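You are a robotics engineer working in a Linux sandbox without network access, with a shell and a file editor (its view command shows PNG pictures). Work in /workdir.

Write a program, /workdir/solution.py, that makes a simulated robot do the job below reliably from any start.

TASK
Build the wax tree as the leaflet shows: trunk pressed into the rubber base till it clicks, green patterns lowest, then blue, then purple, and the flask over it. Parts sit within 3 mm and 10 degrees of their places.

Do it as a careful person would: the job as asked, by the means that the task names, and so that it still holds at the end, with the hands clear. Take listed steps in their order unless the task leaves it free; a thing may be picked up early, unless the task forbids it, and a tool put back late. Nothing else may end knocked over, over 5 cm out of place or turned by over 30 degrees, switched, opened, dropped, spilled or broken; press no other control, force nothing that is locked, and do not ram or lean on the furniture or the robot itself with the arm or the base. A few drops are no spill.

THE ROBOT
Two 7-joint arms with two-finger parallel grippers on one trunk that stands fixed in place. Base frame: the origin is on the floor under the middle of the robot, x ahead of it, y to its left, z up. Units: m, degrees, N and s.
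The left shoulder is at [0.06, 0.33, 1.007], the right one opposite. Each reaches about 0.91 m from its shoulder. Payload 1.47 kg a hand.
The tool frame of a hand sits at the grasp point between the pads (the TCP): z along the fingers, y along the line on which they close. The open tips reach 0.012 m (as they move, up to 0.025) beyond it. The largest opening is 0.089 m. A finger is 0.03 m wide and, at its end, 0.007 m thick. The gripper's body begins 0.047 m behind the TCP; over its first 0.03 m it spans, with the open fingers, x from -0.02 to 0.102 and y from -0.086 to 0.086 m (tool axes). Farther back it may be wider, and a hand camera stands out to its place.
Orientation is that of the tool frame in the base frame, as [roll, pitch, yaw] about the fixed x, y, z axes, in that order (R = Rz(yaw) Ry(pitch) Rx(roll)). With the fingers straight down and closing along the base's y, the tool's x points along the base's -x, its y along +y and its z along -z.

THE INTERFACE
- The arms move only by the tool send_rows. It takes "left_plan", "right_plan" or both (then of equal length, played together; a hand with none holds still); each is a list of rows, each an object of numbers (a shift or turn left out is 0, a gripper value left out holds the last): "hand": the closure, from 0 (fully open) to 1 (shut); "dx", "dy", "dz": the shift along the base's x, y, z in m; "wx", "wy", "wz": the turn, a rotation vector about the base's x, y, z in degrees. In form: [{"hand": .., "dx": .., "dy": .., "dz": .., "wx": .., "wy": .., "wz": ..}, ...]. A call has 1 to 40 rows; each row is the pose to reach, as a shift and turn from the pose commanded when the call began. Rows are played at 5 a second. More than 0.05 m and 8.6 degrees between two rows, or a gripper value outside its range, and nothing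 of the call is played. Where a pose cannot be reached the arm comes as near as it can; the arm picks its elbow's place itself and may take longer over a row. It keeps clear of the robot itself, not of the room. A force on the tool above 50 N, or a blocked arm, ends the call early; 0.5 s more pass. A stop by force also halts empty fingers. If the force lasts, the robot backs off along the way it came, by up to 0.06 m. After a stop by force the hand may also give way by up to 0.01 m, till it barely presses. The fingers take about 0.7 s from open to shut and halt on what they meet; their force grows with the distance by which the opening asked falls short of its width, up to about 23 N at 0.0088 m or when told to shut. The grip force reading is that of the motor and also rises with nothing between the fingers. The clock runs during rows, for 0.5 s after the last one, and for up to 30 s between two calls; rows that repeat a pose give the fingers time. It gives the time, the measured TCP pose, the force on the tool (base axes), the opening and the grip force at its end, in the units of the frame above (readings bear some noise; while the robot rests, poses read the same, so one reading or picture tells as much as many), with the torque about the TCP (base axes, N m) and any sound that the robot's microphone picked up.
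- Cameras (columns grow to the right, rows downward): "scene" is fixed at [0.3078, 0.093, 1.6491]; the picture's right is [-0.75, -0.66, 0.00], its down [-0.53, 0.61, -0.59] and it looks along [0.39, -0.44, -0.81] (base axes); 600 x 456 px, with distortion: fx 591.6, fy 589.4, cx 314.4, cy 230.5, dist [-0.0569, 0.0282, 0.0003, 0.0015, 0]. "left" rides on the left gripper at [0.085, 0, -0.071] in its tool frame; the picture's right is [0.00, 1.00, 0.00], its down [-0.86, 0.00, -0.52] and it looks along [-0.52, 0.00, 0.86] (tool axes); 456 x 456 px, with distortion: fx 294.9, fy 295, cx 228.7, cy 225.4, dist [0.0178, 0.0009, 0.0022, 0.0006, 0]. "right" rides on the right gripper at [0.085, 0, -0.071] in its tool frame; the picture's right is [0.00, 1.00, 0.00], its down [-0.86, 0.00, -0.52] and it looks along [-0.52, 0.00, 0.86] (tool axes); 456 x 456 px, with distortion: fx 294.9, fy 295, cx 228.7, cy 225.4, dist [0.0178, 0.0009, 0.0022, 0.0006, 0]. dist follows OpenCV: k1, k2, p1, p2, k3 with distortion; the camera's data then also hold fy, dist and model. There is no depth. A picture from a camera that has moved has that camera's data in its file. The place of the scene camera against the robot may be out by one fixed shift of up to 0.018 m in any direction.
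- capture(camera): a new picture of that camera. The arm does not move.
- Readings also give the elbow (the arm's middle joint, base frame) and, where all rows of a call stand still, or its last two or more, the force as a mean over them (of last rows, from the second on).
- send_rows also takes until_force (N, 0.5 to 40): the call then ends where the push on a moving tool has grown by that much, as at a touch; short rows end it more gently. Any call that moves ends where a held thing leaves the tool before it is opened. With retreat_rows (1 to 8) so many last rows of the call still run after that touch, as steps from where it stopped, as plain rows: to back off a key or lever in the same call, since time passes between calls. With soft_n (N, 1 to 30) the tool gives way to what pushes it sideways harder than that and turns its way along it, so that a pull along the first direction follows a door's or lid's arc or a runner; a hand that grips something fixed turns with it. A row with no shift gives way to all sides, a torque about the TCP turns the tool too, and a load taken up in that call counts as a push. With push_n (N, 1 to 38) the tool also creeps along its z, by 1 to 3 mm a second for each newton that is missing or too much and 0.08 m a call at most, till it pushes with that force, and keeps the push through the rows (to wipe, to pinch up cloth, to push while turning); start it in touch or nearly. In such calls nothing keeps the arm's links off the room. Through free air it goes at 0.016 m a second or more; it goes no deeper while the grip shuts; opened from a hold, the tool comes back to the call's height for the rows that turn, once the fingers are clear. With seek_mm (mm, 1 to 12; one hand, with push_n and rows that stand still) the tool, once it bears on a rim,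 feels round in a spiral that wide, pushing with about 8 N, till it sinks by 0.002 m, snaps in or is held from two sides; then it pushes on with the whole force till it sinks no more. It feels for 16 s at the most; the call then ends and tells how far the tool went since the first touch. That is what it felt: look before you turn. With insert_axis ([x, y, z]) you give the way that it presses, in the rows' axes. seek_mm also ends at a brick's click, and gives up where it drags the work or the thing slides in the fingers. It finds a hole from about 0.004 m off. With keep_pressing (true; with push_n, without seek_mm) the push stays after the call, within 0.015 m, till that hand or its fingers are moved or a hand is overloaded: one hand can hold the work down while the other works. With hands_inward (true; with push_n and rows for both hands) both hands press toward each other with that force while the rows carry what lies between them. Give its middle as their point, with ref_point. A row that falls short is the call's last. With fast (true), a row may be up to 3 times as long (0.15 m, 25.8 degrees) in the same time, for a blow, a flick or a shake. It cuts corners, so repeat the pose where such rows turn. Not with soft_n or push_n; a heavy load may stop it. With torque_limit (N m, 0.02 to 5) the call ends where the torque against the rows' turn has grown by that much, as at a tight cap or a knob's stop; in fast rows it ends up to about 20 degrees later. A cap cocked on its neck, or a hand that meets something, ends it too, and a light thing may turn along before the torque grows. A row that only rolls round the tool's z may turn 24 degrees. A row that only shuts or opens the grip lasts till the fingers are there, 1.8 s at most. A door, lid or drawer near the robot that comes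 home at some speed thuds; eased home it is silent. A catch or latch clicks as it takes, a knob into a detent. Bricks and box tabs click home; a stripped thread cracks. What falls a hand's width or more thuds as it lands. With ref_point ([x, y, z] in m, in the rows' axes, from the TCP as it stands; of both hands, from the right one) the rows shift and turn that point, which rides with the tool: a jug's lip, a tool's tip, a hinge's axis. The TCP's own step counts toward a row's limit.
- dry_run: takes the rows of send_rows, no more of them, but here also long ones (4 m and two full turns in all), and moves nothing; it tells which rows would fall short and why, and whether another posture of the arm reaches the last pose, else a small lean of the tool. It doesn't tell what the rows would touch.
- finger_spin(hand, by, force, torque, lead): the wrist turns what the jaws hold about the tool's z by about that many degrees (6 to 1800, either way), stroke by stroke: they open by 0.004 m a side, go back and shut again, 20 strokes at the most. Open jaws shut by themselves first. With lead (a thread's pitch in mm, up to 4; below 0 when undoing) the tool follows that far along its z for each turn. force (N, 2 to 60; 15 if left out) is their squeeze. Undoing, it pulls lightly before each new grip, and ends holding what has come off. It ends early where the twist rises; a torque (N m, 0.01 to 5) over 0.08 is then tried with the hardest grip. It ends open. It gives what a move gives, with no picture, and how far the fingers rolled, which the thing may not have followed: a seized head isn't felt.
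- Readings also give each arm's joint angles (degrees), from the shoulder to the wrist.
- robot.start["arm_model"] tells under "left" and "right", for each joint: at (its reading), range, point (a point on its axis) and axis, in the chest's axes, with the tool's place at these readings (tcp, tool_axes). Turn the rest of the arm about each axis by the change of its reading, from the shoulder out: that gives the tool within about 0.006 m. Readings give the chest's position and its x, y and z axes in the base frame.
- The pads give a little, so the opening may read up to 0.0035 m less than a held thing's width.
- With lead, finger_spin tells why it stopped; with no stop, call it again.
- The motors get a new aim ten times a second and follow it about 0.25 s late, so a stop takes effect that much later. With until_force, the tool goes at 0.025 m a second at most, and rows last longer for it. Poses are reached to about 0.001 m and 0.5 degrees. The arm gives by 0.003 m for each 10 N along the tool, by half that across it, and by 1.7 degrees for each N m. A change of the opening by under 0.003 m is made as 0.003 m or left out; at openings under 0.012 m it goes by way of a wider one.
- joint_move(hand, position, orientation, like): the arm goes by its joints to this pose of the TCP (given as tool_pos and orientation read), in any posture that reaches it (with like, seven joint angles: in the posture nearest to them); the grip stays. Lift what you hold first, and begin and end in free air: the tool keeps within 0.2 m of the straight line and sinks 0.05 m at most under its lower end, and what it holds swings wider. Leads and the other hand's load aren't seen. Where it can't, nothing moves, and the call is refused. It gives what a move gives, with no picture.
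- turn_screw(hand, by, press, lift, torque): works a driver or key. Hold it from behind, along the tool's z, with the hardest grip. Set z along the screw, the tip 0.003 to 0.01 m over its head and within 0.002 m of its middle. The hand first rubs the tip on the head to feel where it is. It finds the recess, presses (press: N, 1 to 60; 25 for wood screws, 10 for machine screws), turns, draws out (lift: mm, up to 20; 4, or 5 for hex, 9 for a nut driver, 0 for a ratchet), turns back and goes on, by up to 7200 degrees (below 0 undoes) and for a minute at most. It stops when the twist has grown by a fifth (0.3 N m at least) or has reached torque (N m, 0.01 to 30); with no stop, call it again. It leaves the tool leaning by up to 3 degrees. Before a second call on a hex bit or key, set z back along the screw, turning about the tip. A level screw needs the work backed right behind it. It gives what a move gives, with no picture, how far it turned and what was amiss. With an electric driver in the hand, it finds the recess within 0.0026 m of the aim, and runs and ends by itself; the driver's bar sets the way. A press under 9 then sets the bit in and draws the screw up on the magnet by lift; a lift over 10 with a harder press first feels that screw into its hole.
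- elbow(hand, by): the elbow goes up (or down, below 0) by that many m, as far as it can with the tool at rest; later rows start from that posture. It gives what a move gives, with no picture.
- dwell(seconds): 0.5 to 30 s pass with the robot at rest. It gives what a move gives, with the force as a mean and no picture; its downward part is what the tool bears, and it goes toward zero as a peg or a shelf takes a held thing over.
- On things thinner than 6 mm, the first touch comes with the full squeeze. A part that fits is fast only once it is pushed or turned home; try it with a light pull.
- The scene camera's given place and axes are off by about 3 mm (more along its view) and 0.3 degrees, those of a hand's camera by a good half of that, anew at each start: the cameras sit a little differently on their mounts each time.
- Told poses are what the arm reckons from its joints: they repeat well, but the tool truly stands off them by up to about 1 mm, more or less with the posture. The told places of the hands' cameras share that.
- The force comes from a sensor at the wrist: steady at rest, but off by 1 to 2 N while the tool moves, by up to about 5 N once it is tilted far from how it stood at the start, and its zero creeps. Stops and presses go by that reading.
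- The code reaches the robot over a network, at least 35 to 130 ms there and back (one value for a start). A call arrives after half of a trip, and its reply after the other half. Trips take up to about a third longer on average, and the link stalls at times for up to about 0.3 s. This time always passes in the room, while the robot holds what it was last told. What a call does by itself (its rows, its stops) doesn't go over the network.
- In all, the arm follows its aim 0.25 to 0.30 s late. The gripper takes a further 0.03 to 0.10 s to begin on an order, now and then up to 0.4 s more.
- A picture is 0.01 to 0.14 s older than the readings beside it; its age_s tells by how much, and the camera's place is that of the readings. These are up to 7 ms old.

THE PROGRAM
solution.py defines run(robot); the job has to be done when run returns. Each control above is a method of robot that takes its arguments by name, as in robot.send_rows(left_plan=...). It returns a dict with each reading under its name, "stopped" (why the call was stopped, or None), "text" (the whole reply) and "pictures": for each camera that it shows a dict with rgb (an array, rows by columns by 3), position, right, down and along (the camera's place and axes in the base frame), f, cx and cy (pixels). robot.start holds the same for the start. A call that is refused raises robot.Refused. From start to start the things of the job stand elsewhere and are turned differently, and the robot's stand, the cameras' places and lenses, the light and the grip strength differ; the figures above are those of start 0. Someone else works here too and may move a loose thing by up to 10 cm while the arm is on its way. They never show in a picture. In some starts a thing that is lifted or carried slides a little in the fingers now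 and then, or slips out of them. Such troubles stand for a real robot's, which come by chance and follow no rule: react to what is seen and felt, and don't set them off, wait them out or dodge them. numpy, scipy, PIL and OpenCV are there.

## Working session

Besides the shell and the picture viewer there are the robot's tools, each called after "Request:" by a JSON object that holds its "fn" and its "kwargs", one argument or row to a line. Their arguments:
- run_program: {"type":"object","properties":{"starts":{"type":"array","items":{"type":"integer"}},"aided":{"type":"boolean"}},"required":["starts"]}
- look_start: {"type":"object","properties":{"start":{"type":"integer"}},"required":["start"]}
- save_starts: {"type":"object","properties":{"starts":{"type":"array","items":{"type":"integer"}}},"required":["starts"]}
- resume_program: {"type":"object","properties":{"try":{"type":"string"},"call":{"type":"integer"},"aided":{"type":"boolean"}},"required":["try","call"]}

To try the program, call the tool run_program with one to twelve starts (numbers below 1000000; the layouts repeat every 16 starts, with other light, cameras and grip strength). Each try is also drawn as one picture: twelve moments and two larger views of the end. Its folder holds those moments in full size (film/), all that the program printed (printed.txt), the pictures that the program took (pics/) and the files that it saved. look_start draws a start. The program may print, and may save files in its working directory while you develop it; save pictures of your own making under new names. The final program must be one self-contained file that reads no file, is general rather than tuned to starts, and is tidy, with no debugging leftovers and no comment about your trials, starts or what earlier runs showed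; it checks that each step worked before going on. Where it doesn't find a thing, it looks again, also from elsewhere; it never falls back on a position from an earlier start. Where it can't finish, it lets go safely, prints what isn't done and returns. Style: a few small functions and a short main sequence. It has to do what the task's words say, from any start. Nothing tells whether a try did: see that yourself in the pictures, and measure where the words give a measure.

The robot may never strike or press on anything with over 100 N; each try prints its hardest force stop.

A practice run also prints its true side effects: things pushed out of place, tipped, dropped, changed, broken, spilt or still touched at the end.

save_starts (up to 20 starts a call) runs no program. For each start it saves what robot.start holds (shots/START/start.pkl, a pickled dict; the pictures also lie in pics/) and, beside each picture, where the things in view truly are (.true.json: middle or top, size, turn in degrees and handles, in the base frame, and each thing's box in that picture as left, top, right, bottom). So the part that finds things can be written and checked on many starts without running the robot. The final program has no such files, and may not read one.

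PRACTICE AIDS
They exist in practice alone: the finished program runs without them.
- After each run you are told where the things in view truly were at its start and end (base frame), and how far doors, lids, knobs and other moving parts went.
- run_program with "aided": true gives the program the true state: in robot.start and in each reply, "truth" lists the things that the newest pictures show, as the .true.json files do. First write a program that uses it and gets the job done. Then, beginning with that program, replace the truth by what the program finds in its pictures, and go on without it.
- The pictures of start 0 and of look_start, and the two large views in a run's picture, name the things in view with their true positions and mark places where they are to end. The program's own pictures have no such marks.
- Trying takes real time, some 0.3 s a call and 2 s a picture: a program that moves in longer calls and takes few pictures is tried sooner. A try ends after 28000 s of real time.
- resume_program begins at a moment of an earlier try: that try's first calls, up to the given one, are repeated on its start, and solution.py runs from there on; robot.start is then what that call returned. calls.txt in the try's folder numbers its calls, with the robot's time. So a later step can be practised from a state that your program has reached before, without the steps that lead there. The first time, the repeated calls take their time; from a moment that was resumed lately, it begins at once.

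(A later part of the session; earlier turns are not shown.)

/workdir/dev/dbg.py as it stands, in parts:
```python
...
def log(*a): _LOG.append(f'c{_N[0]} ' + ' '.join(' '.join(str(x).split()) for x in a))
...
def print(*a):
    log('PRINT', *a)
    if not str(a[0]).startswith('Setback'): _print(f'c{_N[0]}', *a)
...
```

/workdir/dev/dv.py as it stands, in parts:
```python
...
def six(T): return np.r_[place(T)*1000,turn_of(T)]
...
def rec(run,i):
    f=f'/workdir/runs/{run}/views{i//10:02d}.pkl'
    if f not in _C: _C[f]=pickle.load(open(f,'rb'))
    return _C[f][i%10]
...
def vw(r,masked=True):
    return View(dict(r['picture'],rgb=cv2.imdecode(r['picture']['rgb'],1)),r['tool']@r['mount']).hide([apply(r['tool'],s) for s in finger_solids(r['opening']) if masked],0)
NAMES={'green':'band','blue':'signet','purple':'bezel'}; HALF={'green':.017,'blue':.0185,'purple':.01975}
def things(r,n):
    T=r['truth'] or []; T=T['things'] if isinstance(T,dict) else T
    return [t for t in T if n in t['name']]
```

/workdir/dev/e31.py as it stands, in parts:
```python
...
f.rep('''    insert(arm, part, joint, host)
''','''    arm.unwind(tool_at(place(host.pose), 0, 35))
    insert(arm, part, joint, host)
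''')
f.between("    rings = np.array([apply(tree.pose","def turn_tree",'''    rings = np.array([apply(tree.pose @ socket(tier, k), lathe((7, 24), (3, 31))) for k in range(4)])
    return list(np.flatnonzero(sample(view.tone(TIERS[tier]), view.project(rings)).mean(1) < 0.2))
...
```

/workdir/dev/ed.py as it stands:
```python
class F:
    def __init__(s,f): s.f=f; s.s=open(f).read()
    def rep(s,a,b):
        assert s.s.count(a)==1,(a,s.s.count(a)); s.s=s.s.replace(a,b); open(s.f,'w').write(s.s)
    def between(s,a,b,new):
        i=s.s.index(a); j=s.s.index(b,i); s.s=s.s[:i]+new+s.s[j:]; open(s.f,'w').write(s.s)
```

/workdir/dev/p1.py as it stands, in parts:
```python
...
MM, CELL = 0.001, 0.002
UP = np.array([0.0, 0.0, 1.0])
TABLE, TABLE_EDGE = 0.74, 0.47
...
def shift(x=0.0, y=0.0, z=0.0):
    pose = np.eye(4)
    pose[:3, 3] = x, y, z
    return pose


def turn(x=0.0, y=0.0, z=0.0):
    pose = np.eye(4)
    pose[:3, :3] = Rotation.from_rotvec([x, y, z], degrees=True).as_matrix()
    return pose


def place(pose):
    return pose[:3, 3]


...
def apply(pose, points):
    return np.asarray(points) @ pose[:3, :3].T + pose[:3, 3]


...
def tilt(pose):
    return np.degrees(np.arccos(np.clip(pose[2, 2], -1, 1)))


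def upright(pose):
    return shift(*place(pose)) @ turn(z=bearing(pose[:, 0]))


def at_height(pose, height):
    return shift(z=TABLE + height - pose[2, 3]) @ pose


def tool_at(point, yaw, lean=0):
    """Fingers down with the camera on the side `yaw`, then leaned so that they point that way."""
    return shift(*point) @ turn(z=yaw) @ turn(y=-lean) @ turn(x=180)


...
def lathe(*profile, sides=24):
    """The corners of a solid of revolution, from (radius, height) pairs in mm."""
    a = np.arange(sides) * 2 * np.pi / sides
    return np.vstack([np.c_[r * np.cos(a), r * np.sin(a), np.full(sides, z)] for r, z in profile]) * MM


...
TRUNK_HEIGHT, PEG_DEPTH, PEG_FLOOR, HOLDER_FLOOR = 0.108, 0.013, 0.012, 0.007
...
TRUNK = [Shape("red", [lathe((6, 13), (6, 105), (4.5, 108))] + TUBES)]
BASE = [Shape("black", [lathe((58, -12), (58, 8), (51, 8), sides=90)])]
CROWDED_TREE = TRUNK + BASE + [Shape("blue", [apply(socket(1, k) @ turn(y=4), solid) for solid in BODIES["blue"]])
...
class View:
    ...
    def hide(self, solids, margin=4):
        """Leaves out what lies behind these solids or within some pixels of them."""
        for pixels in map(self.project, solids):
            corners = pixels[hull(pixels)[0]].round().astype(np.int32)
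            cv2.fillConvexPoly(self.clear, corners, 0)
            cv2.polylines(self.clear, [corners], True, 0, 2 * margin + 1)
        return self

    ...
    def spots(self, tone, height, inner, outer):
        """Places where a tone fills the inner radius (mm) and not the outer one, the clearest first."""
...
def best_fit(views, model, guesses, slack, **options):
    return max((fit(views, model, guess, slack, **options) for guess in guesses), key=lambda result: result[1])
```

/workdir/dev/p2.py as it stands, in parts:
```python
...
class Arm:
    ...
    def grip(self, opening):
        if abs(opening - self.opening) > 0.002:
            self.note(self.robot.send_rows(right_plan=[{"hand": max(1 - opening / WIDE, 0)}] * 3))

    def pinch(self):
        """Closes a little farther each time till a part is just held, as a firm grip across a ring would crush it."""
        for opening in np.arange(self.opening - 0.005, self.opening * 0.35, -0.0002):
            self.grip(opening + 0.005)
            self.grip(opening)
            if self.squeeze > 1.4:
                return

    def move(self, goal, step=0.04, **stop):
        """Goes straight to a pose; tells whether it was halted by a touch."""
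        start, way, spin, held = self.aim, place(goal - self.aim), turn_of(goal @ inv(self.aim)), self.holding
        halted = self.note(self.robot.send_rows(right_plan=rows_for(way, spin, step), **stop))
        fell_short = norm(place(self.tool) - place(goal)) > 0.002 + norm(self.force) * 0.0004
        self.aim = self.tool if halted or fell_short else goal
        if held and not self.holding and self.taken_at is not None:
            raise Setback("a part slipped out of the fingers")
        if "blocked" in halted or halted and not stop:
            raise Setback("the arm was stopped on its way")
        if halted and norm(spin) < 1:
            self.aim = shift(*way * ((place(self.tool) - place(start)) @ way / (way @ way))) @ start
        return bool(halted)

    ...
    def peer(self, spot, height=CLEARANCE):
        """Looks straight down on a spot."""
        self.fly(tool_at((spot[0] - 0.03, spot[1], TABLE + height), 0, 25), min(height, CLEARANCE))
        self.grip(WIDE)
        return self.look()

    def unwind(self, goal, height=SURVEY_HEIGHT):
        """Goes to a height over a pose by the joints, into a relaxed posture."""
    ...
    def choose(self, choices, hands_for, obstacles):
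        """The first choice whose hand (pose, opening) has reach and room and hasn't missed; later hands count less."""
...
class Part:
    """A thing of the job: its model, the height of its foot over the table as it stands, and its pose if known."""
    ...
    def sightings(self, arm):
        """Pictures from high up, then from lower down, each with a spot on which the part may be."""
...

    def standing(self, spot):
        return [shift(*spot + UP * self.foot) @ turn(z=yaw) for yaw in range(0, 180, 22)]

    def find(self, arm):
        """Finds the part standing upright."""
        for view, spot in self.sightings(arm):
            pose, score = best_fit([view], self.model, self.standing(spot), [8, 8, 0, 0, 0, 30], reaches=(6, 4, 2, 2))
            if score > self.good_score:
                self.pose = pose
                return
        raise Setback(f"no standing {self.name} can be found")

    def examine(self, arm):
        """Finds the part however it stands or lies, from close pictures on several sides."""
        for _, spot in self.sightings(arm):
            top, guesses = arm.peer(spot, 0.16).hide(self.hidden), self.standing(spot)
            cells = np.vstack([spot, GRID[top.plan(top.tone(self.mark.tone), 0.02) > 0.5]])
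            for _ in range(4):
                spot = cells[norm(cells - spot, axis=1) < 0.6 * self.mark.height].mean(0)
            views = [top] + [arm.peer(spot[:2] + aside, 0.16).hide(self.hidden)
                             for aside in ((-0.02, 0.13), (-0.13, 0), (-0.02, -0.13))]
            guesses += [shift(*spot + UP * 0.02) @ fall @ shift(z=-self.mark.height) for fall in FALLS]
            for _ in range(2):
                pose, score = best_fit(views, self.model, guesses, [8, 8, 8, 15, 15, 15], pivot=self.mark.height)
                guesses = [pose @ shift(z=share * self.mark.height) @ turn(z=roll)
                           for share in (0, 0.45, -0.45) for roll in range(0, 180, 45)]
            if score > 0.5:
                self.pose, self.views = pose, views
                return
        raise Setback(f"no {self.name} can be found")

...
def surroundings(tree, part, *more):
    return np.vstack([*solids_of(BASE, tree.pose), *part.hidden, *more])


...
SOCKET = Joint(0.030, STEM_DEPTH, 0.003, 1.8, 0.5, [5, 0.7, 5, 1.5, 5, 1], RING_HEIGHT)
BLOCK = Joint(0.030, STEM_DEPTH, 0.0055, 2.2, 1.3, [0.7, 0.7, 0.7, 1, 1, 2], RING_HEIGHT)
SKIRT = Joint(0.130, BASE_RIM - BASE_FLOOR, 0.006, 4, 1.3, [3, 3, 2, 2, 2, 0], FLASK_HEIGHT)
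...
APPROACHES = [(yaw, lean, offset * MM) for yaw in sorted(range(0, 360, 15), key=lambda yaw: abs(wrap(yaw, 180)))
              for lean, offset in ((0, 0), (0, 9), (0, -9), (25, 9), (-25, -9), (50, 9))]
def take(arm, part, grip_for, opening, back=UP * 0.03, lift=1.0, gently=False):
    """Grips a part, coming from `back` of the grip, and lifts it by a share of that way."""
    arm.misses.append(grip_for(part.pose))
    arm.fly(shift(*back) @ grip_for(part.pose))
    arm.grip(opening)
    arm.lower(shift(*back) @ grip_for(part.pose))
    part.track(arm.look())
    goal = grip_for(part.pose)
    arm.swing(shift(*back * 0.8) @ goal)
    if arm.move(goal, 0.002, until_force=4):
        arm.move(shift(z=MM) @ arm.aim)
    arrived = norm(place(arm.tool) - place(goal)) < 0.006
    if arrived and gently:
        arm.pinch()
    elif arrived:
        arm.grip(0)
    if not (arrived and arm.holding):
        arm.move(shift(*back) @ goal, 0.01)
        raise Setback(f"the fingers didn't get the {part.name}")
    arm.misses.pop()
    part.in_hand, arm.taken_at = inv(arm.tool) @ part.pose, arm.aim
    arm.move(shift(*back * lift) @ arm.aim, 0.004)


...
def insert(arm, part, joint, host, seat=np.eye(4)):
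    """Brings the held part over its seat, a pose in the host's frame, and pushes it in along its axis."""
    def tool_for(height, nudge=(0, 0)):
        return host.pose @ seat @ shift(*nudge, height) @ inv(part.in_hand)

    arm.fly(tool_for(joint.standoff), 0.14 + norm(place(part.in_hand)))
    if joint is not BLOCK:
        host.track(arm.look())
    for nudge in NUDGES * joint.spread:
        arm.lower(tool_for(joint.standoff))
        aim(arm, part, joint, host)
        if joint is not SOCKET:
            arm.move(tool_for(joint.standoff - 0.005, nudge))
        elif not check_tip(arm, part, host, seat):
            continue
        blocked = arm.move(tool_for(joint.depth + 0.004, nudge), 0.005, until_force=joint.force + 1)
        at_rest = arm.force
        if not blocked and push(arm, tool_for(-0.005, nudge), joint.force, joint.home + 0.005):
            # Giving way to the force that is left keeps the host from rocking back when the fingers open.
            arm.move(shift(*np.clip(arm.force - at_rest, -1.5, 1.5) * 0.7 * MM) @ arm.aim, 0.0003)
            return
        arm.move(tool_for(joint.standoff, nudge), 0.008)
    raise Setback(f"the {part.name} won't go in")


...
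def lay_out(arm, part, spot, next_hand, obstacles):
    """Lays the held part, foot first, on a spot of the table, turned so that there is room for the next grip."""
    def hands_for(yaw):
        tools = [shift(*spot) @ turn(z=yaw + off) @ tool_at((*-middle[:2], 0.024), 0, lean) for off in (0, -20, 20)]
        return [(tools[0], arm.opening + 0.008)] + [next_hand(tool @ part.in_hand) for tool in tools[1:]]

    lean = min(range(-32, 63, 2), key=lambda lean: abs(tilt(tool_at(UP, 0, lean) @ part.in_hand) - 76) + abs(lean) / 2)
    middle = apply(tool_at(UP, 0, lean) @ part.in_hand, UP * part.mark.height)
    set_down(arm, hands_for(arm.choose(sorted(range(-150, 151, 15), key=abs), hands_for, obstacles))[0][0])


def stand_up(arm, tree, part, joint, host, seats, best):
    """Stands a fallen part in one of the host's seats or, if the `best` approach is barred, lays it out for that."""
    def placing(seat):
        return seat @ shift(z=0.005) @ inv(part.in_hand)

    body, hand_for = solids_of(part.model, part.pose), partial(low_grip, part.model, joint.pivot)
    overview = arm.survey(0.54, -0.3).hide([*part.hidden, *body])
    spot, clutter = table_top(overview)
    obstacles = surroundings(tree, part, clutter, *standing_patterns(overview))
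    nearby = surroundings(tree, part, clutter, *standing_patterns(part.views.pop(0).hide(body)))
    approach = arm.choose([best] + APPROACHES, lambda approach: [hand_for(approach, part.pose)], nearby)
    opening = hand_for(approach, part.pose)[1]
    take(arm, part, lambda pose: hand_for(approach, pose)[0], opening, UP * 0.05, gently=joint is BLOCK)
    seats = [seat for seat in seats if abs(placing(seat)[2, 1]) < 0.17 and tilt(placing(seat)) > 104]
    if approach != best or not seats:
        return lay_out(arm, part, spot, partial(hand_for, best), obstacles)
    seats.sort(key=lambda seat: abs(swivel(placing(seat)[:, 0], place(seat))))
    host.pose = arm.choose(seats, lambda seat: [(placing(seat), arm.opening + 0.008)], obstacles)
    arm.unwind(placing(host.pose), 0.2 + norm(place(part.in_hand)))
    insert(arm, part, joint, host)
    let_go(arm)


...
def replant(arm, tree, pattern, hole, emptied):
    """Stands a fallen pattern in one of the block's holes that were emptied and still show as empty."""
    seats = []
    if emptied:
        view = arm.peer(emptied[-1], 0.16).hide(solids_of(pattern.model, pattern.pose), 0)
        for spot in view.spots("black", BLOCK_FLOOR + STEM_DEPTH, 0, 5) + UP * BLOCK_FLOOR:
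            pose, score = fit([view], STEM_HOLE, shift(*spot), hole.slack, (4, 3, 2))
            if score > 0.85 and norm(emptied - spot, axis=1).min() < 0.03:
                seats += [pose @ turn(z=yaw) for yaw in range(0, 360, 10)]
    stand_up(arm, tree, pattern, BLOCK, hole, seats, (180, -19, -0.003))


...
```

```bash
cd /workdir/dev; cat > lq <<'E'
#!/bin/sh
./lg $1 $2 $3 220 | grep -E "${4:-examine|CHOOSE|track v[0-9]+,|mv take.*(HALT| 4 )|PRINT}" | sed -E 's/ d \[.*//; s/ pattern//; s/ \[[-0-9 ]+\]$//; s/ +/ /g' | cut -c1-130
E
chmod +x lq; echo 37; ./lq 026_start37 23 90; echo 33; ./lq 026_start33 565 652; ./lq 026_start33 990 1090 "examine|CHOOSE|mv take|PRINT|set_down|push"; echo 42; ./lq 026_start42 409 570 "examine|CHOOSE"
```

```text
37
c35 fit examine v7,8,9,10 red q 0.21 at [ 604.1 -457.6 744.5] yaw 97.8 head 7 tilt 78.9 ax 0.98
c35 fit examine v7,8,9,10 red q 0.79 at [ 599.9 -457.6 768.5] yaw 97.3 head 8 tilt 92.6 ax 0.99
c42 CHOOSE stand_up yaw -97 lean 25 open 39 reach 72 room 3.4 misses 0 [75. 25. 0.01]
c46 fit track v8,9,10,13 red q 0.79 at [ 599.9 -457.7 768.4] yaw 97.3 head 8 tilt 92.6 ax 0.99
c48 mv take [ 692.1 -442.4 786.6] yaw -97 lean 25 4 HALT off [ 0.4 -0.2 9.2] f [-0.3 0.1 1.1] w 0.0389 0.1
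c50 PRINT Setback: the fingers didn't get the trunk
c65 fit examine v16,17,18,19 red q 0.21 at [ 708.9 -443.9 738.3] yaw -162.6 head -174 tilt 71.5 ax 0.06
c65 fit examine v16,17,18,19 red q 0.47 at [ 715. -442.7 762.6] yaw 145.2 head -173 tilt 86.4 ax 0.06
c73 fit examine v20,21,22,23 red q 0.74 at [ 599.7 -456.4 767.9] yaw 120.4 head 7 tilt 92.4 ax 0.10
c73 fit examine v20,21,22,23 red q 0.77 at [ 599.7 -456.5 768.9] yaw 96.5 head 7 tilt 93.1 ax 0.99
c80 CHOOSE stand_up yaw 82 lean -25 open 39 reach 71 room 3.2 misses 1 [255. -25. -0.01]
c84 fit track v21,22,23,26 red q 0.73 at [ 600.1 -456.6 769.3] yaw 96.4 head 7 tilt 93.1 ax 0.99
c86 mv take [ 692.6 -442.7 786.5] yaw 82 lean -25 4 HALT off [0.3 1.3 7.1] f [0.5 1.1 1.6] w 0.0389 0.5
c88 PRINT Setback: the fingers didn't get the trunk
33
c578 fit examine v132,133,134,135 green q 0.78 at [ 673.4 -337. 741.3] yaw -7.4 head 79 tilt 80.3 ax 0.91
c578 fit examine v132,133,134,135 green q 0.79 at [ 673.4 -337. 741.4] yaw -7.7 head 79 tilt 80.7 ax 0.92
c583 CHOOSE stand_up yaw 94 lean 0 open 28 reach 100 room -1.4 misses 1 [195. 0. 0.]
c587 fit track v133,134,135,138 green q 0.73 at [ 673.4 -336.8 742.3] yaw -10.2 head 79 tilt 86.0 ax 0.99
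c589 mv take [ 677.8 -313.3 765. ] yaw 94 lean 0 4 HALT off [ 1.1 -0. 19.9] f [-0.2 -0.1 0.3] w 0.0288 0.0
c591 PRINT Setback: the fingers didn't get the green
c606 fit examine v141,142,143,144 green q 0.80 at [ 673.3 -337.3 742.6] yaw 170.1 head 79 tilt 85.7 ax 0.99
c606 fit examine v141,142,143,144 green q 0.79 at [ 673.3 -337.3 742.5] yaw 170.2 head 79 tilt 85.5 ax 0.98
c611 CHOOSE stand_up yaw 124 lean 0 open 35 reach 98 room -2.7 misses 2 [225. 0. -0.01]
c615 fit track v142,143,144,147 green q 0.80 at [ 673.4 -337. 743.1] yaw 169.4 head 79 tilt 88.2 ax 1.00
c617 mv take [ 679.8 -323. 764.9] yaw 124 lean 0 4 HALT off [ 0.3 0.6 20. ] f [-0.5 0.4 1.5] w 0.0344 0.4
c619 PRINT Setback: the fingers didn't get the green
c638 fit examine v152,153,154,155 green q 0.78 at [ 673.5 -337. 742.2] yaw 170.3 head 79 tilt 84.9 ax 0.98
c638 fit examine v152,153,154,155 green q 0.80 at [ 673.5 -337. 742.5] yaw -11.0 head 80 tilt 86.6 ax 0.99
c643 CHOOSE stand_up yaw -70 lean 50 open 31 reach 130 room -4.0 misses 3 [30. 50. 0.01]
c647 fit track v153,154,155,158 green q 0.75 at [ 673.2 -337.1 743. ] yaw -11.3 head 79 tilt 86.7 ax 0.97
c649 mv take [ 672.9 -304.3 766. ] yaw -71 lean 50 4 HALT off [ 0.6 -0.5 14.9] f [-1.8 -1.5 2.3] w 0.0307 0.1
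c651 PRINT Setback: the fingers didn't get the green
c990 PRINT Setback: rig drop
c1004 fit examine v248,249,250,251 purple q 0.96 at [ 697.9 -309.9 753.6] yaw -56.9 head -147 tilt 95.4 ax 0.99
c1004 fit examine v248,249,250,251 purple q 0.96 at [ 697.9 -309.9 753.6] yaw -56.9 head -147 tilt 95.4 ax 0.99
c1009 CHOOSE stand_up yaw -57 lean 50 open 47 reach 171 room -0.1 misses 8 [270. 50. 0.01]
c1015 mv take [ 675.7 -311.8 772.7] yaw -58 lean 50 4 off [ 0.4 -0. 0.2] f [-2.4 -1.3 1.7] w 0.0468 0.0
c1045 mv take [ 675.7 -311.8 822.7] yaw -58 lean 50 off [-0. -0.4 0.3] f [-2.3 -1.9 1.2] w 0.0397 1.2
c1045 CHOOSE lay_out yaw -150 lean 0 open 48 reach 202 room 30.4 misses 8 
c1048 mv set_down [ 565.7 -428.7 780. ] yaw -150 lean 0 6 off [ 0.1 -0.4 0.1] f [ 0.1 -0.1 0.4] w 0.0397 1.2
c1049 mv push [ 565.7 -428.7 761. ] yaw -150 lean 0 3 HALT off [-0.3 0.5 2.9] f [-0.1 0. 0.8] w 0.0391 1.4
c1068 fit examine v258,259,260,261 purple q 0.98 at [ 597.6 -433.7 742.5] yaw -143.2 head 127 tilt 86.9 ax 0.99
c1068 fit examine v258,259,260,261 purple q 0.99 at [ 597.6 -433.8 742.5] yaw -143.1 head 127 tilt 87.0 ax 0.99
c1073 CHOOSE stand_up yaw 127 lean -19 open 28 reach 244 room 16.9 misses 8 [180. -19. -0.]
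c1079 mv take [ 580.9 -411.2 767.5] yaw 126 lean -19 4 off [0.3 0.1 0.9] f [ 0.4 -0.5 2.6] w 0.0276 0.0
c1081 mv take [ 580.9 -411.2 817.5] yaw 126 lean -19 off [-0.1 -0.1 1.3] f [-1. -0.7 0.6] w 0.0223 0.0
c1081 PRINT Setback: a part slipped out of the fingers
c1084 mv set_down [ 580.9 -411.2 783.5] yaw 126 lean -19 6 off [-0.7 0.1 1.1] f [-0.7 -0.5 0.5] w 0.0223 0.1
c1085 mv push [ 580.9 -411.2 764.5] yaw 126 lean -19 3 HALT off [-1. 0.4 4.1] f [-1.4 -0.9 0.8] w 0.0223 0.1
42
c422 fit examine v75,76,77,78 blue q 0.96 at [ 610.8 -196.2 772.8] yaw 153.3 head -26 tilt 107.7 ax 0.00
c422 fit examine v75,76,77,78 blue q 0.95 at [ 610.8 -196.2 772.8] yaw -25.2 head -26 tilt 107.7 ax 0.00
c427 CHOOSE stand_up yaw -26 lean -19 open 17 reach 60 room 7.3 misses 0 [180. -19. -0.]
c449 CHOOSE lay_out yaw -105 lean 12 open 19 reach 202 room 15.6 misses 0 
c470 fit examine v84,85,86,87 blue q 0.98 at [ 565.1 -341.6 756.8] yaw 73.8 head -105 tilt 107.9 ax 0.01
c470 fit examine v84,85,86,87 blue q 0.98 at [ 565.1 -341.6 756.8] yaw 73.8 head -105 tilt 107.9 ax 0.01
c475 CHOOSE stand_up yaw -105 lean -19 open 17 reach 227 room 20.9 misses 0 [180. -19. -0.]
c501 CHOOSE lay_out yaw 0 lean 12 open 19 reach 169 room 25.7 misses 0 
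c522 fit examine v93,94,95,96 blue q 0.98 at [566.3 -42.4 757.4] yaw -176.7 head -0 tilt 108.2 ax 0.02
c522 fit examine v93,94,95,96 blue q 0.98 at [566.4 -42.4 757.4] yaw -177.1 head -0 tilt 108.3 ax 0.02
c527 CHOOSE stand_up yaw -0 lean -19 open 17 reach 36 room 16.6 misses 0 [180. -19. -0.]
c549 CHOOSE lay_out yaw -105 lean 12 open 19 reach 203 room 15.7 misses 0 
c570 fit examine v102,103,104,105 blue q 0.97 at [ 564.6 -342.8 757. ] yaw 73.7 head -105 tilt 107.8 ax 0.01
c570 fit examine v102,103,104,105 blue q 0.97 at [ 564.6 -342.8 757. ] yaw 73.3 head -105 tilt 107.9 ax 0.01
```

```bash
cd /workdir/dev; echo 43; for c in 710 770 838 953 1024; do ./lq 026_start43 $((c-9)) $c "mv|CHOOSE" | sed -E 's/ \[ ?[0-9.]+ -?[0-9. -]+\] yaw/ yaw/' | grep -vE "swing|lower" | head -4| cut -c1-100; echo; done; ./lq 026_start43 100 150 "fit (examine|track|find)"; echo 33;  ./lq 026_start33 1086 1218 "mv (take|push)|examine"; python - <<'E'
from dv import *
for i in (248,258,264,270,276,282):
    r=rec('026_start33',i); print(i,r['call'],[{k:v for k,v in t.items() if k in('size','broken','state','tilt')} for t in things(r,'bezel') if t.get('tilt',0)>20])
print(things(rec('026_start33',258),'bezel')[0].keys())
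E
python c16.py 026 | cut -c1-150
```

```text
43
c702 mv take yaw 51 lean -19 off [-0.1 -0.2 0.3] f [-0.6 0. -0.3] w 0.0096 1.8
c702 CHOOSE stand_up yaw 21 lean 53 open 18 reach 284 room 7.0 misses 2 
c703 mv rise yaw 51 lean -19 off [-0.1 -0.4 0.2] f [-0.8 -0.1 -0.5] w 0.0096 2.2
c708 mv insert yaw 17 lean 53 off [ 0.2 -0.6 0.5] f [ 0.9 -0.9 0. ] w 0.0096 1.1

c762 mv take yaw 51 lean -19 off [-0.6 0.1 -0. ] f [-0.6 -0.3 -0.5] w 0.0096 1.1
c762 CHOOSE stand_up yaw 21 lean 54 open 18 reach 285 room 7.0 misses 2 
c763 mv rise yaw 51 lean -19 off [0.2 0.2 0.2] f [-0.6 -0.2 -0.5] w 0.0096 1.5
c768 mv insert yaw 21 lean 53 off [ 0.2 -0.2 0.2] f [ 0.9 -0.7 -0.1] w 0.0096 1.7

c830 mv take yaw 52 lean -19 off [-0.1 -0.5 0.1] f [-0.7 -0.2 -0.5] w 0.0096 1.6
c830 CHOOSE stand_up yaw 21 lean 54 open 18 reach 285 room 6.9 misses 2 
c831 mv rise yaw 52 lean -19 off [-0.2 -0.3 0.5] f [-0.6 0.2 -0.4] w 0.0096 1.6
c836 mv insert yaw 18 lean 53 off [-0.3 -0.1 0.2] f [ 0.9 -0.8 -0.4] w 0.0096 1.3

c949 mv take yaw -120 lean -19 off [0.1 0.3 0. ] f [ 0.6 -0.1 -0.2] w 0.0088 0.9
c949 CHOOSE lay_out yaw -75 lean 10 open 17 reach 217 room 30.6 misses 2 
c950 mv rise yaw -120 lean -19 off [ 0.2 -0.1 0. ] f [ 0.7 -0.2 -0.2] w 0.0088 1.7
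c952 mv set_down yaw -75 lean 10 6 off [-0.2 0.2 0. ] f [ 0.1 -0.1 0.1] w 0.0088 1.5

c1015 mv take yaw -73 lean -19 off [0.7 0.3 0.4] f [ 0.2 -0.3 -0.6] w 0.0096 2.7
c1015 CHOOSE stand_up yaw 23 lean 53 open 18 reach 259 room 7.0 misses 2 
c1016 mv rise yaw -73 lean -19 off [-0.2 0.1 0.2] f [ 0.4 -0.3 -0.4] w 0.0096 2.1
c1021 mv insert yaw 21 lean 53 off [-0.1 -0.1 0.3] f [ 1. -0.9 0.1] w 0.0096 2.5

c103 fit find v25 black q 1.00 at [ 702.6 -398.6 752. ] yaw 0.3 head 0 tilt 0.0 ax 0.00
c113 fit examine v27,28,29,30 red q 0.12 at [ 700.8 -399.9 827. ] yaw -179.7 head -73 tilt 172.7 ax 0.12
c113 fit examine v27,28,29,30 red q 0.56 at [ 703.4 -398.1 872.2] yaw 123.5 head -105 tilt 179.7 ax 0.00
c117 fit track v31 black q 0.91 at [ 703. -398.3 752.6] yaw 1.8 head -135 tilt 0.1 ax 0.00
c124 fit track v28,29,30,33 red q 0.40 at [ 703.2 -397.4 872.1] yaw 123.8 head -72 tilt 179.4 ax 0.00
c129 fit find v34 black q 0.30 at [ 797.1 -600.1 752. ] yaw -1.7 head 0 tilt 0.0 ax 0.00
c129 fit find v34 black q 0.24 at [ 660.9 -138.2 752. ] yaw 10.1 head 0 tilt 0.0 ax 0.00
c129 fit find v34 black q 0.15 at [ 675.2 -108.3 752. ] yaw -1.4 head 0 tilt 0.0 ax 0.00
c129 fit find v34 black q 0.17 at [ 708.3 -153.4 752. ] yaw 30.5 head 0 tilt 0.0 ax 0.00
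c129 fit find v34 black q 1.00 at [ 702.3 -398.6 752. ] yaw 0.5 head 0 tilt 0.0 ax 0.00
c139 fit examine v36,37,38,39 red q 0.17 at [ 702.4 -398.3 821. ] yaw -145.5 head 33 tilt 179.0 ax 0.00
c139 fit examine v36,37,38,39 red q 0.59 at [ 703.8 -398.5 872.2] yaw -146.8 head -167 tilt 179.6 ax 0.00
c143 fit track v40 black q 0.91 at [ 703.6 -398.1 752.8] yaw 1.9 head -155 tilt 0.1 ax 0.00
c150 fit track v37,38,39,42 red q 0.39 at [ 703.4 -399. 872.2] yaw -147.1 head 88 tilt 179.6 ax 0.01
33
c1104 fit examine v268,269,270,271 purple q 0.92 at [ 596.8 -433.8 742.2] yaw -142.2 head 126 tilt 87.0 ax 0.91
c1104 fit examine v268,269,270,271 purple q 0.91 at [ 596.8 -433.8 742.1] yaw -142.0 head 127 tilt 87.3 ax 0.89
c1115 mv take [ 580.3 -411.3 764.4] yaw 126 lean -19 4 HALT off [ 0.4 -0.5 4.4] f [-1.1 -0.5 1.2] w 0.0276 0.0
c1116 mv take [ 580.3 -411.3 769.8] yaw 126 lean -19 off [ 0.3 -0.4 -0.4] f [-1.2 -0.8 1. ] w 0.0276 0.0
c1160 mv take [ 580.3 -411.3 819.8] yaw 126 lean -19 off [-0.2 -0.4 -0.3] f [-1.2 -0.9 0.4] w 0.0189 1.9
c1168 mv push [ 572.6 -184.5 769.6] yaw 15 lean 68 2.2 HALT off [ 0.2 -0.2 9.1] f [-1.2 -2.6 0.1] w 0.0189 1.8
c1186 fit examine v278,279,280,281 purple q 0.71 at [ 597.7 -179.4 745.6] yaw 103.6 head -44 tilt 5.3 ax 0.05
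c1186 fit examine v278,279,280,281 purple q 0.70 at [ 597.7 -179. 745.6] yaw 103.0 head -48 tilt 5.8 ax 0.05
c1193 mv take [ 599.7 -180.7 791.2] yaw 108 lean -10 4 off [ 0.4 -0. 0.3] f [-0.5 -0.4 1. ] w 0.0248 0.0
c1195 mv take [ 599.7 -180.7 821.2] yaw 108 lean -10 off [0.1 0.3 1. ] f [-0.4 -0.3 0.5] w 0.0096 24.1
c1215 mv push [ 703. -345.3 858.7] yaw -73 lean 34 1.8 HALT off [-0.9 4.2 4.3] f [-1.8 -0.4 2. ] w 0.0096 23.8
248 998 [{'size': [0.021, 0.01, 0.04], 'tilt': 96}]
258 1062 [{'size': [0.021, 0.01, 0.04], 'tilt': 88}]
264 1077 [{'size': [0.021, 0.01, 0.04], 'tilt': 88}]
270 1102 [{'size': [0.021, 0.01, 0.04], 'tilt': 88}]
276 1175 []
282 1191 []
dict_keys(['name', 'centre', 'size', 'yaw', 'tilt', 'foot_top_z'])

start33 v233 blue w20.8 lean 66 q0.65 mid [-0.5  0.2  0.3] tilt 1/0 hole [-0.2  0.6] h 2.4 
start33 v275 purple w18.9 lean 68 q0.33 mid [ 0.1 -0.6  0.5] tilt 0/2 hole [0.1 0.4] h 4.1 
start36 v54 green w20.7 lean 71 q0.55 mid [ 0.4  0.4 -0.5] tilt 1/1 hole [0.4 0.5] h 4.8 
start36 v90 green w20.7 lean 70 q0.56 mid [ 0.3  0.2 -1.5] tilt 1/1 hole [ 0.4 -0. ] h 5.4 
start36 v146 blue w20.7 lean 66 q0.61 mid [ 0.5  0.  -0.3] tilt 1/1 hole [-0.3  0.1] h 4.0 
start36 v165 blue w20.7 lean 66 q0.60 mid [ 0.1 -0.5 -1.1] tilt 1/1 hole [-0.1 -0.5] h 4.4 
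start36 v198 purple w20.7 lean 69 q0.61 mid [-0.5 -0.3 -0.5] tilt 0/1 hole [-0.9  0.3] h 3.8 
start38 v64 green w20.8 lean 70 q0.52 mid [0.8 0.1 0.9] tilt 2/2 hole [ 1.4 -0.4] h 2.5 
start38 v101 green w8.0 lean 47 q0.75 mid [-0.5  0.4 -1.2] tilt 6/0 hole [-1.8 -3.1] h 11.8 8.5 1.8 
start38 v133 green w8.0 lean 50 q0.69 mid [-0.   0.2  1.3] tilt 3/1 hole [-3.8 -3.2] h 9.4 9.4 9.2 9.7 9.7 9.3 
start38 v162 green w8.0 lean 51 q0.64 mid [-0.3  0.1  0.2] tilt 2/1 hole [ 4.8 -3. ] h 9.9 9.8 9.5 
start38 v190 green w8.0 lean 52 q0.50 mid [-0.3  0.   1. ] tilt 1/1 hole [ 4.4 -3.2] h 9.5 8.6 7.7 7.7 6.0 2.4 
start38 v287 purple w20.8 lean 70 q0.60 mid [-0.4 -0.3  2. ] tilt 2/1 hole [ 1.3 -0.9] h 2.1 
start42 v60 green w20.7 lean 72 q0.54 mid [ 0.7  0.2 -0.6] tilt 1/1 hole [0.6 0.8] h 4.1 
start42 v167 purple w20.7 lean 69 q0.61 mid [-0.3  0.1  0.5] tilt 1/0 hole [-0.1 -0. ] h 3.5 
start43 v95 green w8.0 lean 51 q0.68 mid [ 0.4 -0.1  0.4] tilt 2/0 hole [ 4.6 -2.5] h 10.0 9.6 3.6 
start43 v114 green w8.0 lean 52 q0.67 mid [0.4 0.2 0. ] tilt 1/0 hole [ 5.5 -2.7] h 10.0 9.9 8.6 8.5 8.4 5.4 
start43 v129 blue w10.4 lean 69 q0.79 mid [-0.1  0.3  0.4] tilt 0/1 hole [0.2 0.2] h 4.4 
start43 v200 purple w9.6 lean 53 q0.91 mid [ 0.3 -0.6 -0.8] tilt 1/0 hole [2.9 1.3] h 9.9 
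```

```bash
cd /workdir/dev; grep -E "^c1080 " ../runs/026_start33/log.txt | cut -c1-160; cat ../runs/026_start{38,43}/log.txt | grep -A1 -E "fit aim.*(green|blue|purple)" | grep -oE "track v[0-9]+ black q \S+" | awk '{printf "%s ",$5}'; echo; python - <<'E'
from ed import F
f=F('p1.py')
f.rep("lathe((58, -12), (58, 8), (51, 8), sides=90)","lathe((58, -12), (58, 8), (51, 8), (17, -4), (9, 13), sides=90)")
f=F('p2.py')
f.between('''    def pinch(self):''','''    def move(self''','''    def pinch(self):
        """Closes a little farther each time while a ring may lie across the fingers, as a firm grip would crush it."""
        for opening in np.arange(self.opening - 0.004, 0.015, -0.0002):
            self.grip(opening + 0.005)
            self.grip(opening)
            if self.squeeze > 1.4:
                return
        self.grip(0)

''')
f.between('''    def standing(self''','''            if score > self.good_score''','''    def standing(self, view, spot):
        guesses = [shift(*spot + UP * self.foot) @ turn(z=yaw) for yaw in range(0, 180, 22)]
        return best_fit([view], self.model, guesses, [8, 8, 0, 0, 0, 30], reaches=(6, 4, 2, 2))

    def find(self, arm):
        """Finds the part standing upright."""
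        for view, spot in self.sightings(arm):
            pose, score = self.standing(view, spot)
''')
f.rep('''        for _, spot in self.sightings(arm):
            top, guesses = arm.peer(spot, 0.16).hide(self.hidden), self.standing(spot)''','''        for view, spot in self.sightings(arm):
            top, guesses = arm.peer(spot, 0.16).hide(self.hidden), [self.standing(view, spot)[0]]''')
f.between('''    if arm.move(goal, 0.002, until_force=4):''','''    if arrived and gently''','''    at_rest = arm.force
    if arm.move(goal, 0.002, until_force=4) or arm.force[2] > at_rest[2] + 0.8:
        arm.move(at_height(arm.aim, arm.tool[2, 3] - TABLE + MM))
    arrived = norm(place(arm.tool) - place(goal)) < 0.007
''')
f.rep('''    lean = min(range(-32, 63, 2), key=lambda lean: abs(tilt(tool_at(UP, 0, lean) @ part.in_hand) - 76) + abs(lean) / 2)
    middle = apply(tool_at(UP, 0, lean) @ part.in_hand, UP * part.mark.height)
''','''    laid = {lean: tool_at(UP, 0, lean) @ part.in_hand for lean in range(-26, 63, 2)}
    lean = min(laid, key=lambda lean: abs(tilt(laid[lean]) - 84) - 30 * abs(laid[lean][2, 1]))
    middle = apply(laid[lean], UP * part.mark.height)
''')
f.rep("Lays the held part, foot first, on a spot","Lays the held part flat on a spot")
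f.rep('''def stand_up(arm, tree, part, joint, host, seats, best):
    """Stands a fallen part in one of the host's seats or, if the `best` approach is barred, lays it out for that."""''','''def stand_up(arm, tree, part, joint, host, seats, best, others_first=()):
    """Stands a fallen part in one of the host's seats if the `best` approach allows it, else lays it out for that."""''')
f.rep("arm.choose([best] + APPROACHES,","arm.choose([*others_first, best, *APPROACHES],")
f.rep("nearby = surroundings(tree, part, clutter, *standing_patterns","nearby = surroundings(tree, part, clutter, *body, *standing_patterns")
f.rep('''    arm.unwind(placing(host.pose), 0.2 + norm(place(part.in_hand)))
''','''    arm.unwind(tool_at(place(host.pose), 0, 35))
    with suppress(arm.robot.Refused):
        arm.unwind(placing(host.pose), 0.2 + norm(place(part.in_hand)))
''')
f.rep('''    stand_up(arm, tree, pattern, BLOCK, hole, seats, (180, -19, -0.003))''','''    # A pattern that rests on its head is first taken from the side, so that it can be laid flat.
    from_side = [(yaw, 50, 0.009) for yaw in (90, 270) if tilt(pattern.pose) > 100]
    stand_up(arm, tree, pattern, BLOCK, hole, seats, (180, -19, -0.003), from_side)''')
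f.rep("STEM_DEPTH, 0.0055, 2.2","STEM_DEPTH, 0.0062, 2.2")
E
cat > c33.py <<'E'
from dv import *
import re
exec(open('p2.py').read())
p=Part('t',TRUNK,HOLDER_FLOOR,None,None); run='026_start43'
for s in (26,35):
    v=vw(rec(run,s)); spot=v.spots('red',.065,4,28)[0]; T,q0=p.standing(v,spot)
    T,q=best_fit([vw(rec(run,s+i)) for i in (1,2,3,4)],TRUNK,[T],[8,8,8,15,15,15],pivot=.058); print(spot,round(q0,2),six(T),round(q,2))
o=[]
for run in sorted(glob.glob('/workdir/runs/02[56]_*')):
    D={}
    for l in open(run+'/log.txt'):
        m=re.search(r'fit examine v(\d+),\S+ (green|blue|purple) q (\S+)',l)
        if m: D[int(m[1])]=m[2]
    for i,c in D.items():
        r=rec(run.split('/')[-1],i); P,q=r['fits'][-1][2:]
        e=min([norm(t['centre']-apply(P,UP*HALF[c])) for t in things(r,NAMES[c])]+[.1])
        if q<.72 or e>.003: o.append((round(q,2),round(e*1000)))
print(sorted(o))
E
python c33.py; grep -hE "mv (swing|lower).*lean -2" ../runs/026_start{36,38,42,43,45}/log.txt | sed -E 's/ f \[[^]]*\]//' | grep -E "w 0.01[12]" | cut -c1-140; ./lq 026_start45 215 275 "PUSH|examine|aim|let_go"
```

```text
c1080 ! send_rows stopped in row 3 (right hand): the held thing left the tool; the commanded pose is now the measured one crack
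1.00 0.41 0.32 0.45 0.43 0.43 0.37 0.46 0.33 0.46 0.45 1.00 0.46 0.43 0.47 1.00 0.46 0.48 0.46 0.46 
[ 0.71 -0.37  0.74] 0.2 [ 706.93 -392.59  763.27  -21.32   12.22   69.68] 0.08
[ 0.71 -0.37  0.74] 0.36 [ 707.63 -395.69  750.11   -7.07   11.65  170.21] 0.16
[(0.0, 100), (0.0, 100), (0.0, 100), (0.0, 100), (0.0, 100), (0.0, 100), (0.0, 100), (0.0, 100), (0.0, 100), (0.0, 100), (0.0, 100), (0.28, 12), (0.3, 13), (0.34, 4), (0.56, 17), (0.6, 15), (0.7, 2), (0.71, 1), (0.81, 100), (0.88, 3), (0.88, 3)]
c53 mv swing [ 659.2 -380. 998.2] yaw -71 lean -29   off [-0.3 0.3 -0.5] w 0.0122 27.7 [-16 42 2 54 23 100 57]
c55 mv lower [ 670.3 -380.9 902.5] yaw -71 lean -29 6  off [-0.4 -0.1 0.4] w 0.0122 28.2 [-15 46 1 62 23 89 53]
c90 mv swing [ 672.9 -408.2 998.3] yaw -80 lean -27   off [ 0.4 -0.5 0.3] w 0.0124 28.1 [ -9 44 -17 52 35 100 60]
c92 mv lower [ 705.5 -411.4 905.4] yaw -80 lean -27 6  off [ 0.1 -0.3 0.8] w 0.0124 28.1 [ -9 54 -15 49 36 93 58]
c229 mv swing [ 741.8 -372.7 998.5] yaw -105 lean -28   off [ 0.4 -0.1 -0.4] w 0.0124 27.6 [ 8 54 -53 49 68 97 79]
c231 mv lower [ 743.2 -372.7 903.5] yaw -106 lean -28 6  off [-0.1 -0. -0.2] w 0.0124 27.9 [ 14 57 -53 62 70 88 71]
c232 fit aim v60 red q 0.46 at [ 746.7 -360.9 784.6] yaw -174.9 head 77 tilt 1.7 ax 0.03
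c235 PUSH trunk base nudge [0. 0.] felt [-0.3 0.2 4.4] farther 0
c238 mv let_go [ 743.6 -374.2 909.4] yaw -105 lean -30 off [ 0. -0.5 -0.4] f [ 0.3 -0.1 0.3] w 0.0208 0.1
c252 fit examine v63,64,65,66 red q 0.24 at [ 735.8 -364.2 790.9] yaw 96.9 head -110 tilt 114.0 ax 0.18
c252 fit examine v63,64,65,66 red q 0.50 at [ 733.7 -363.1 800. ] yaw 135.3 head -108 tilt 119.3 ax 0.61
c260 fit examine v67,68,69,70 red q 0.34 at [ 702. -460.4 744.5] yaw 154.7 head 73 tilt 65.1 ax 0.86
c260 fit examine v67,68,69,70 red q 0.88 at [ 701.9 -459.6 744. ] yaw 135.7 head 72 tilt 60.3 ax 0.62
```

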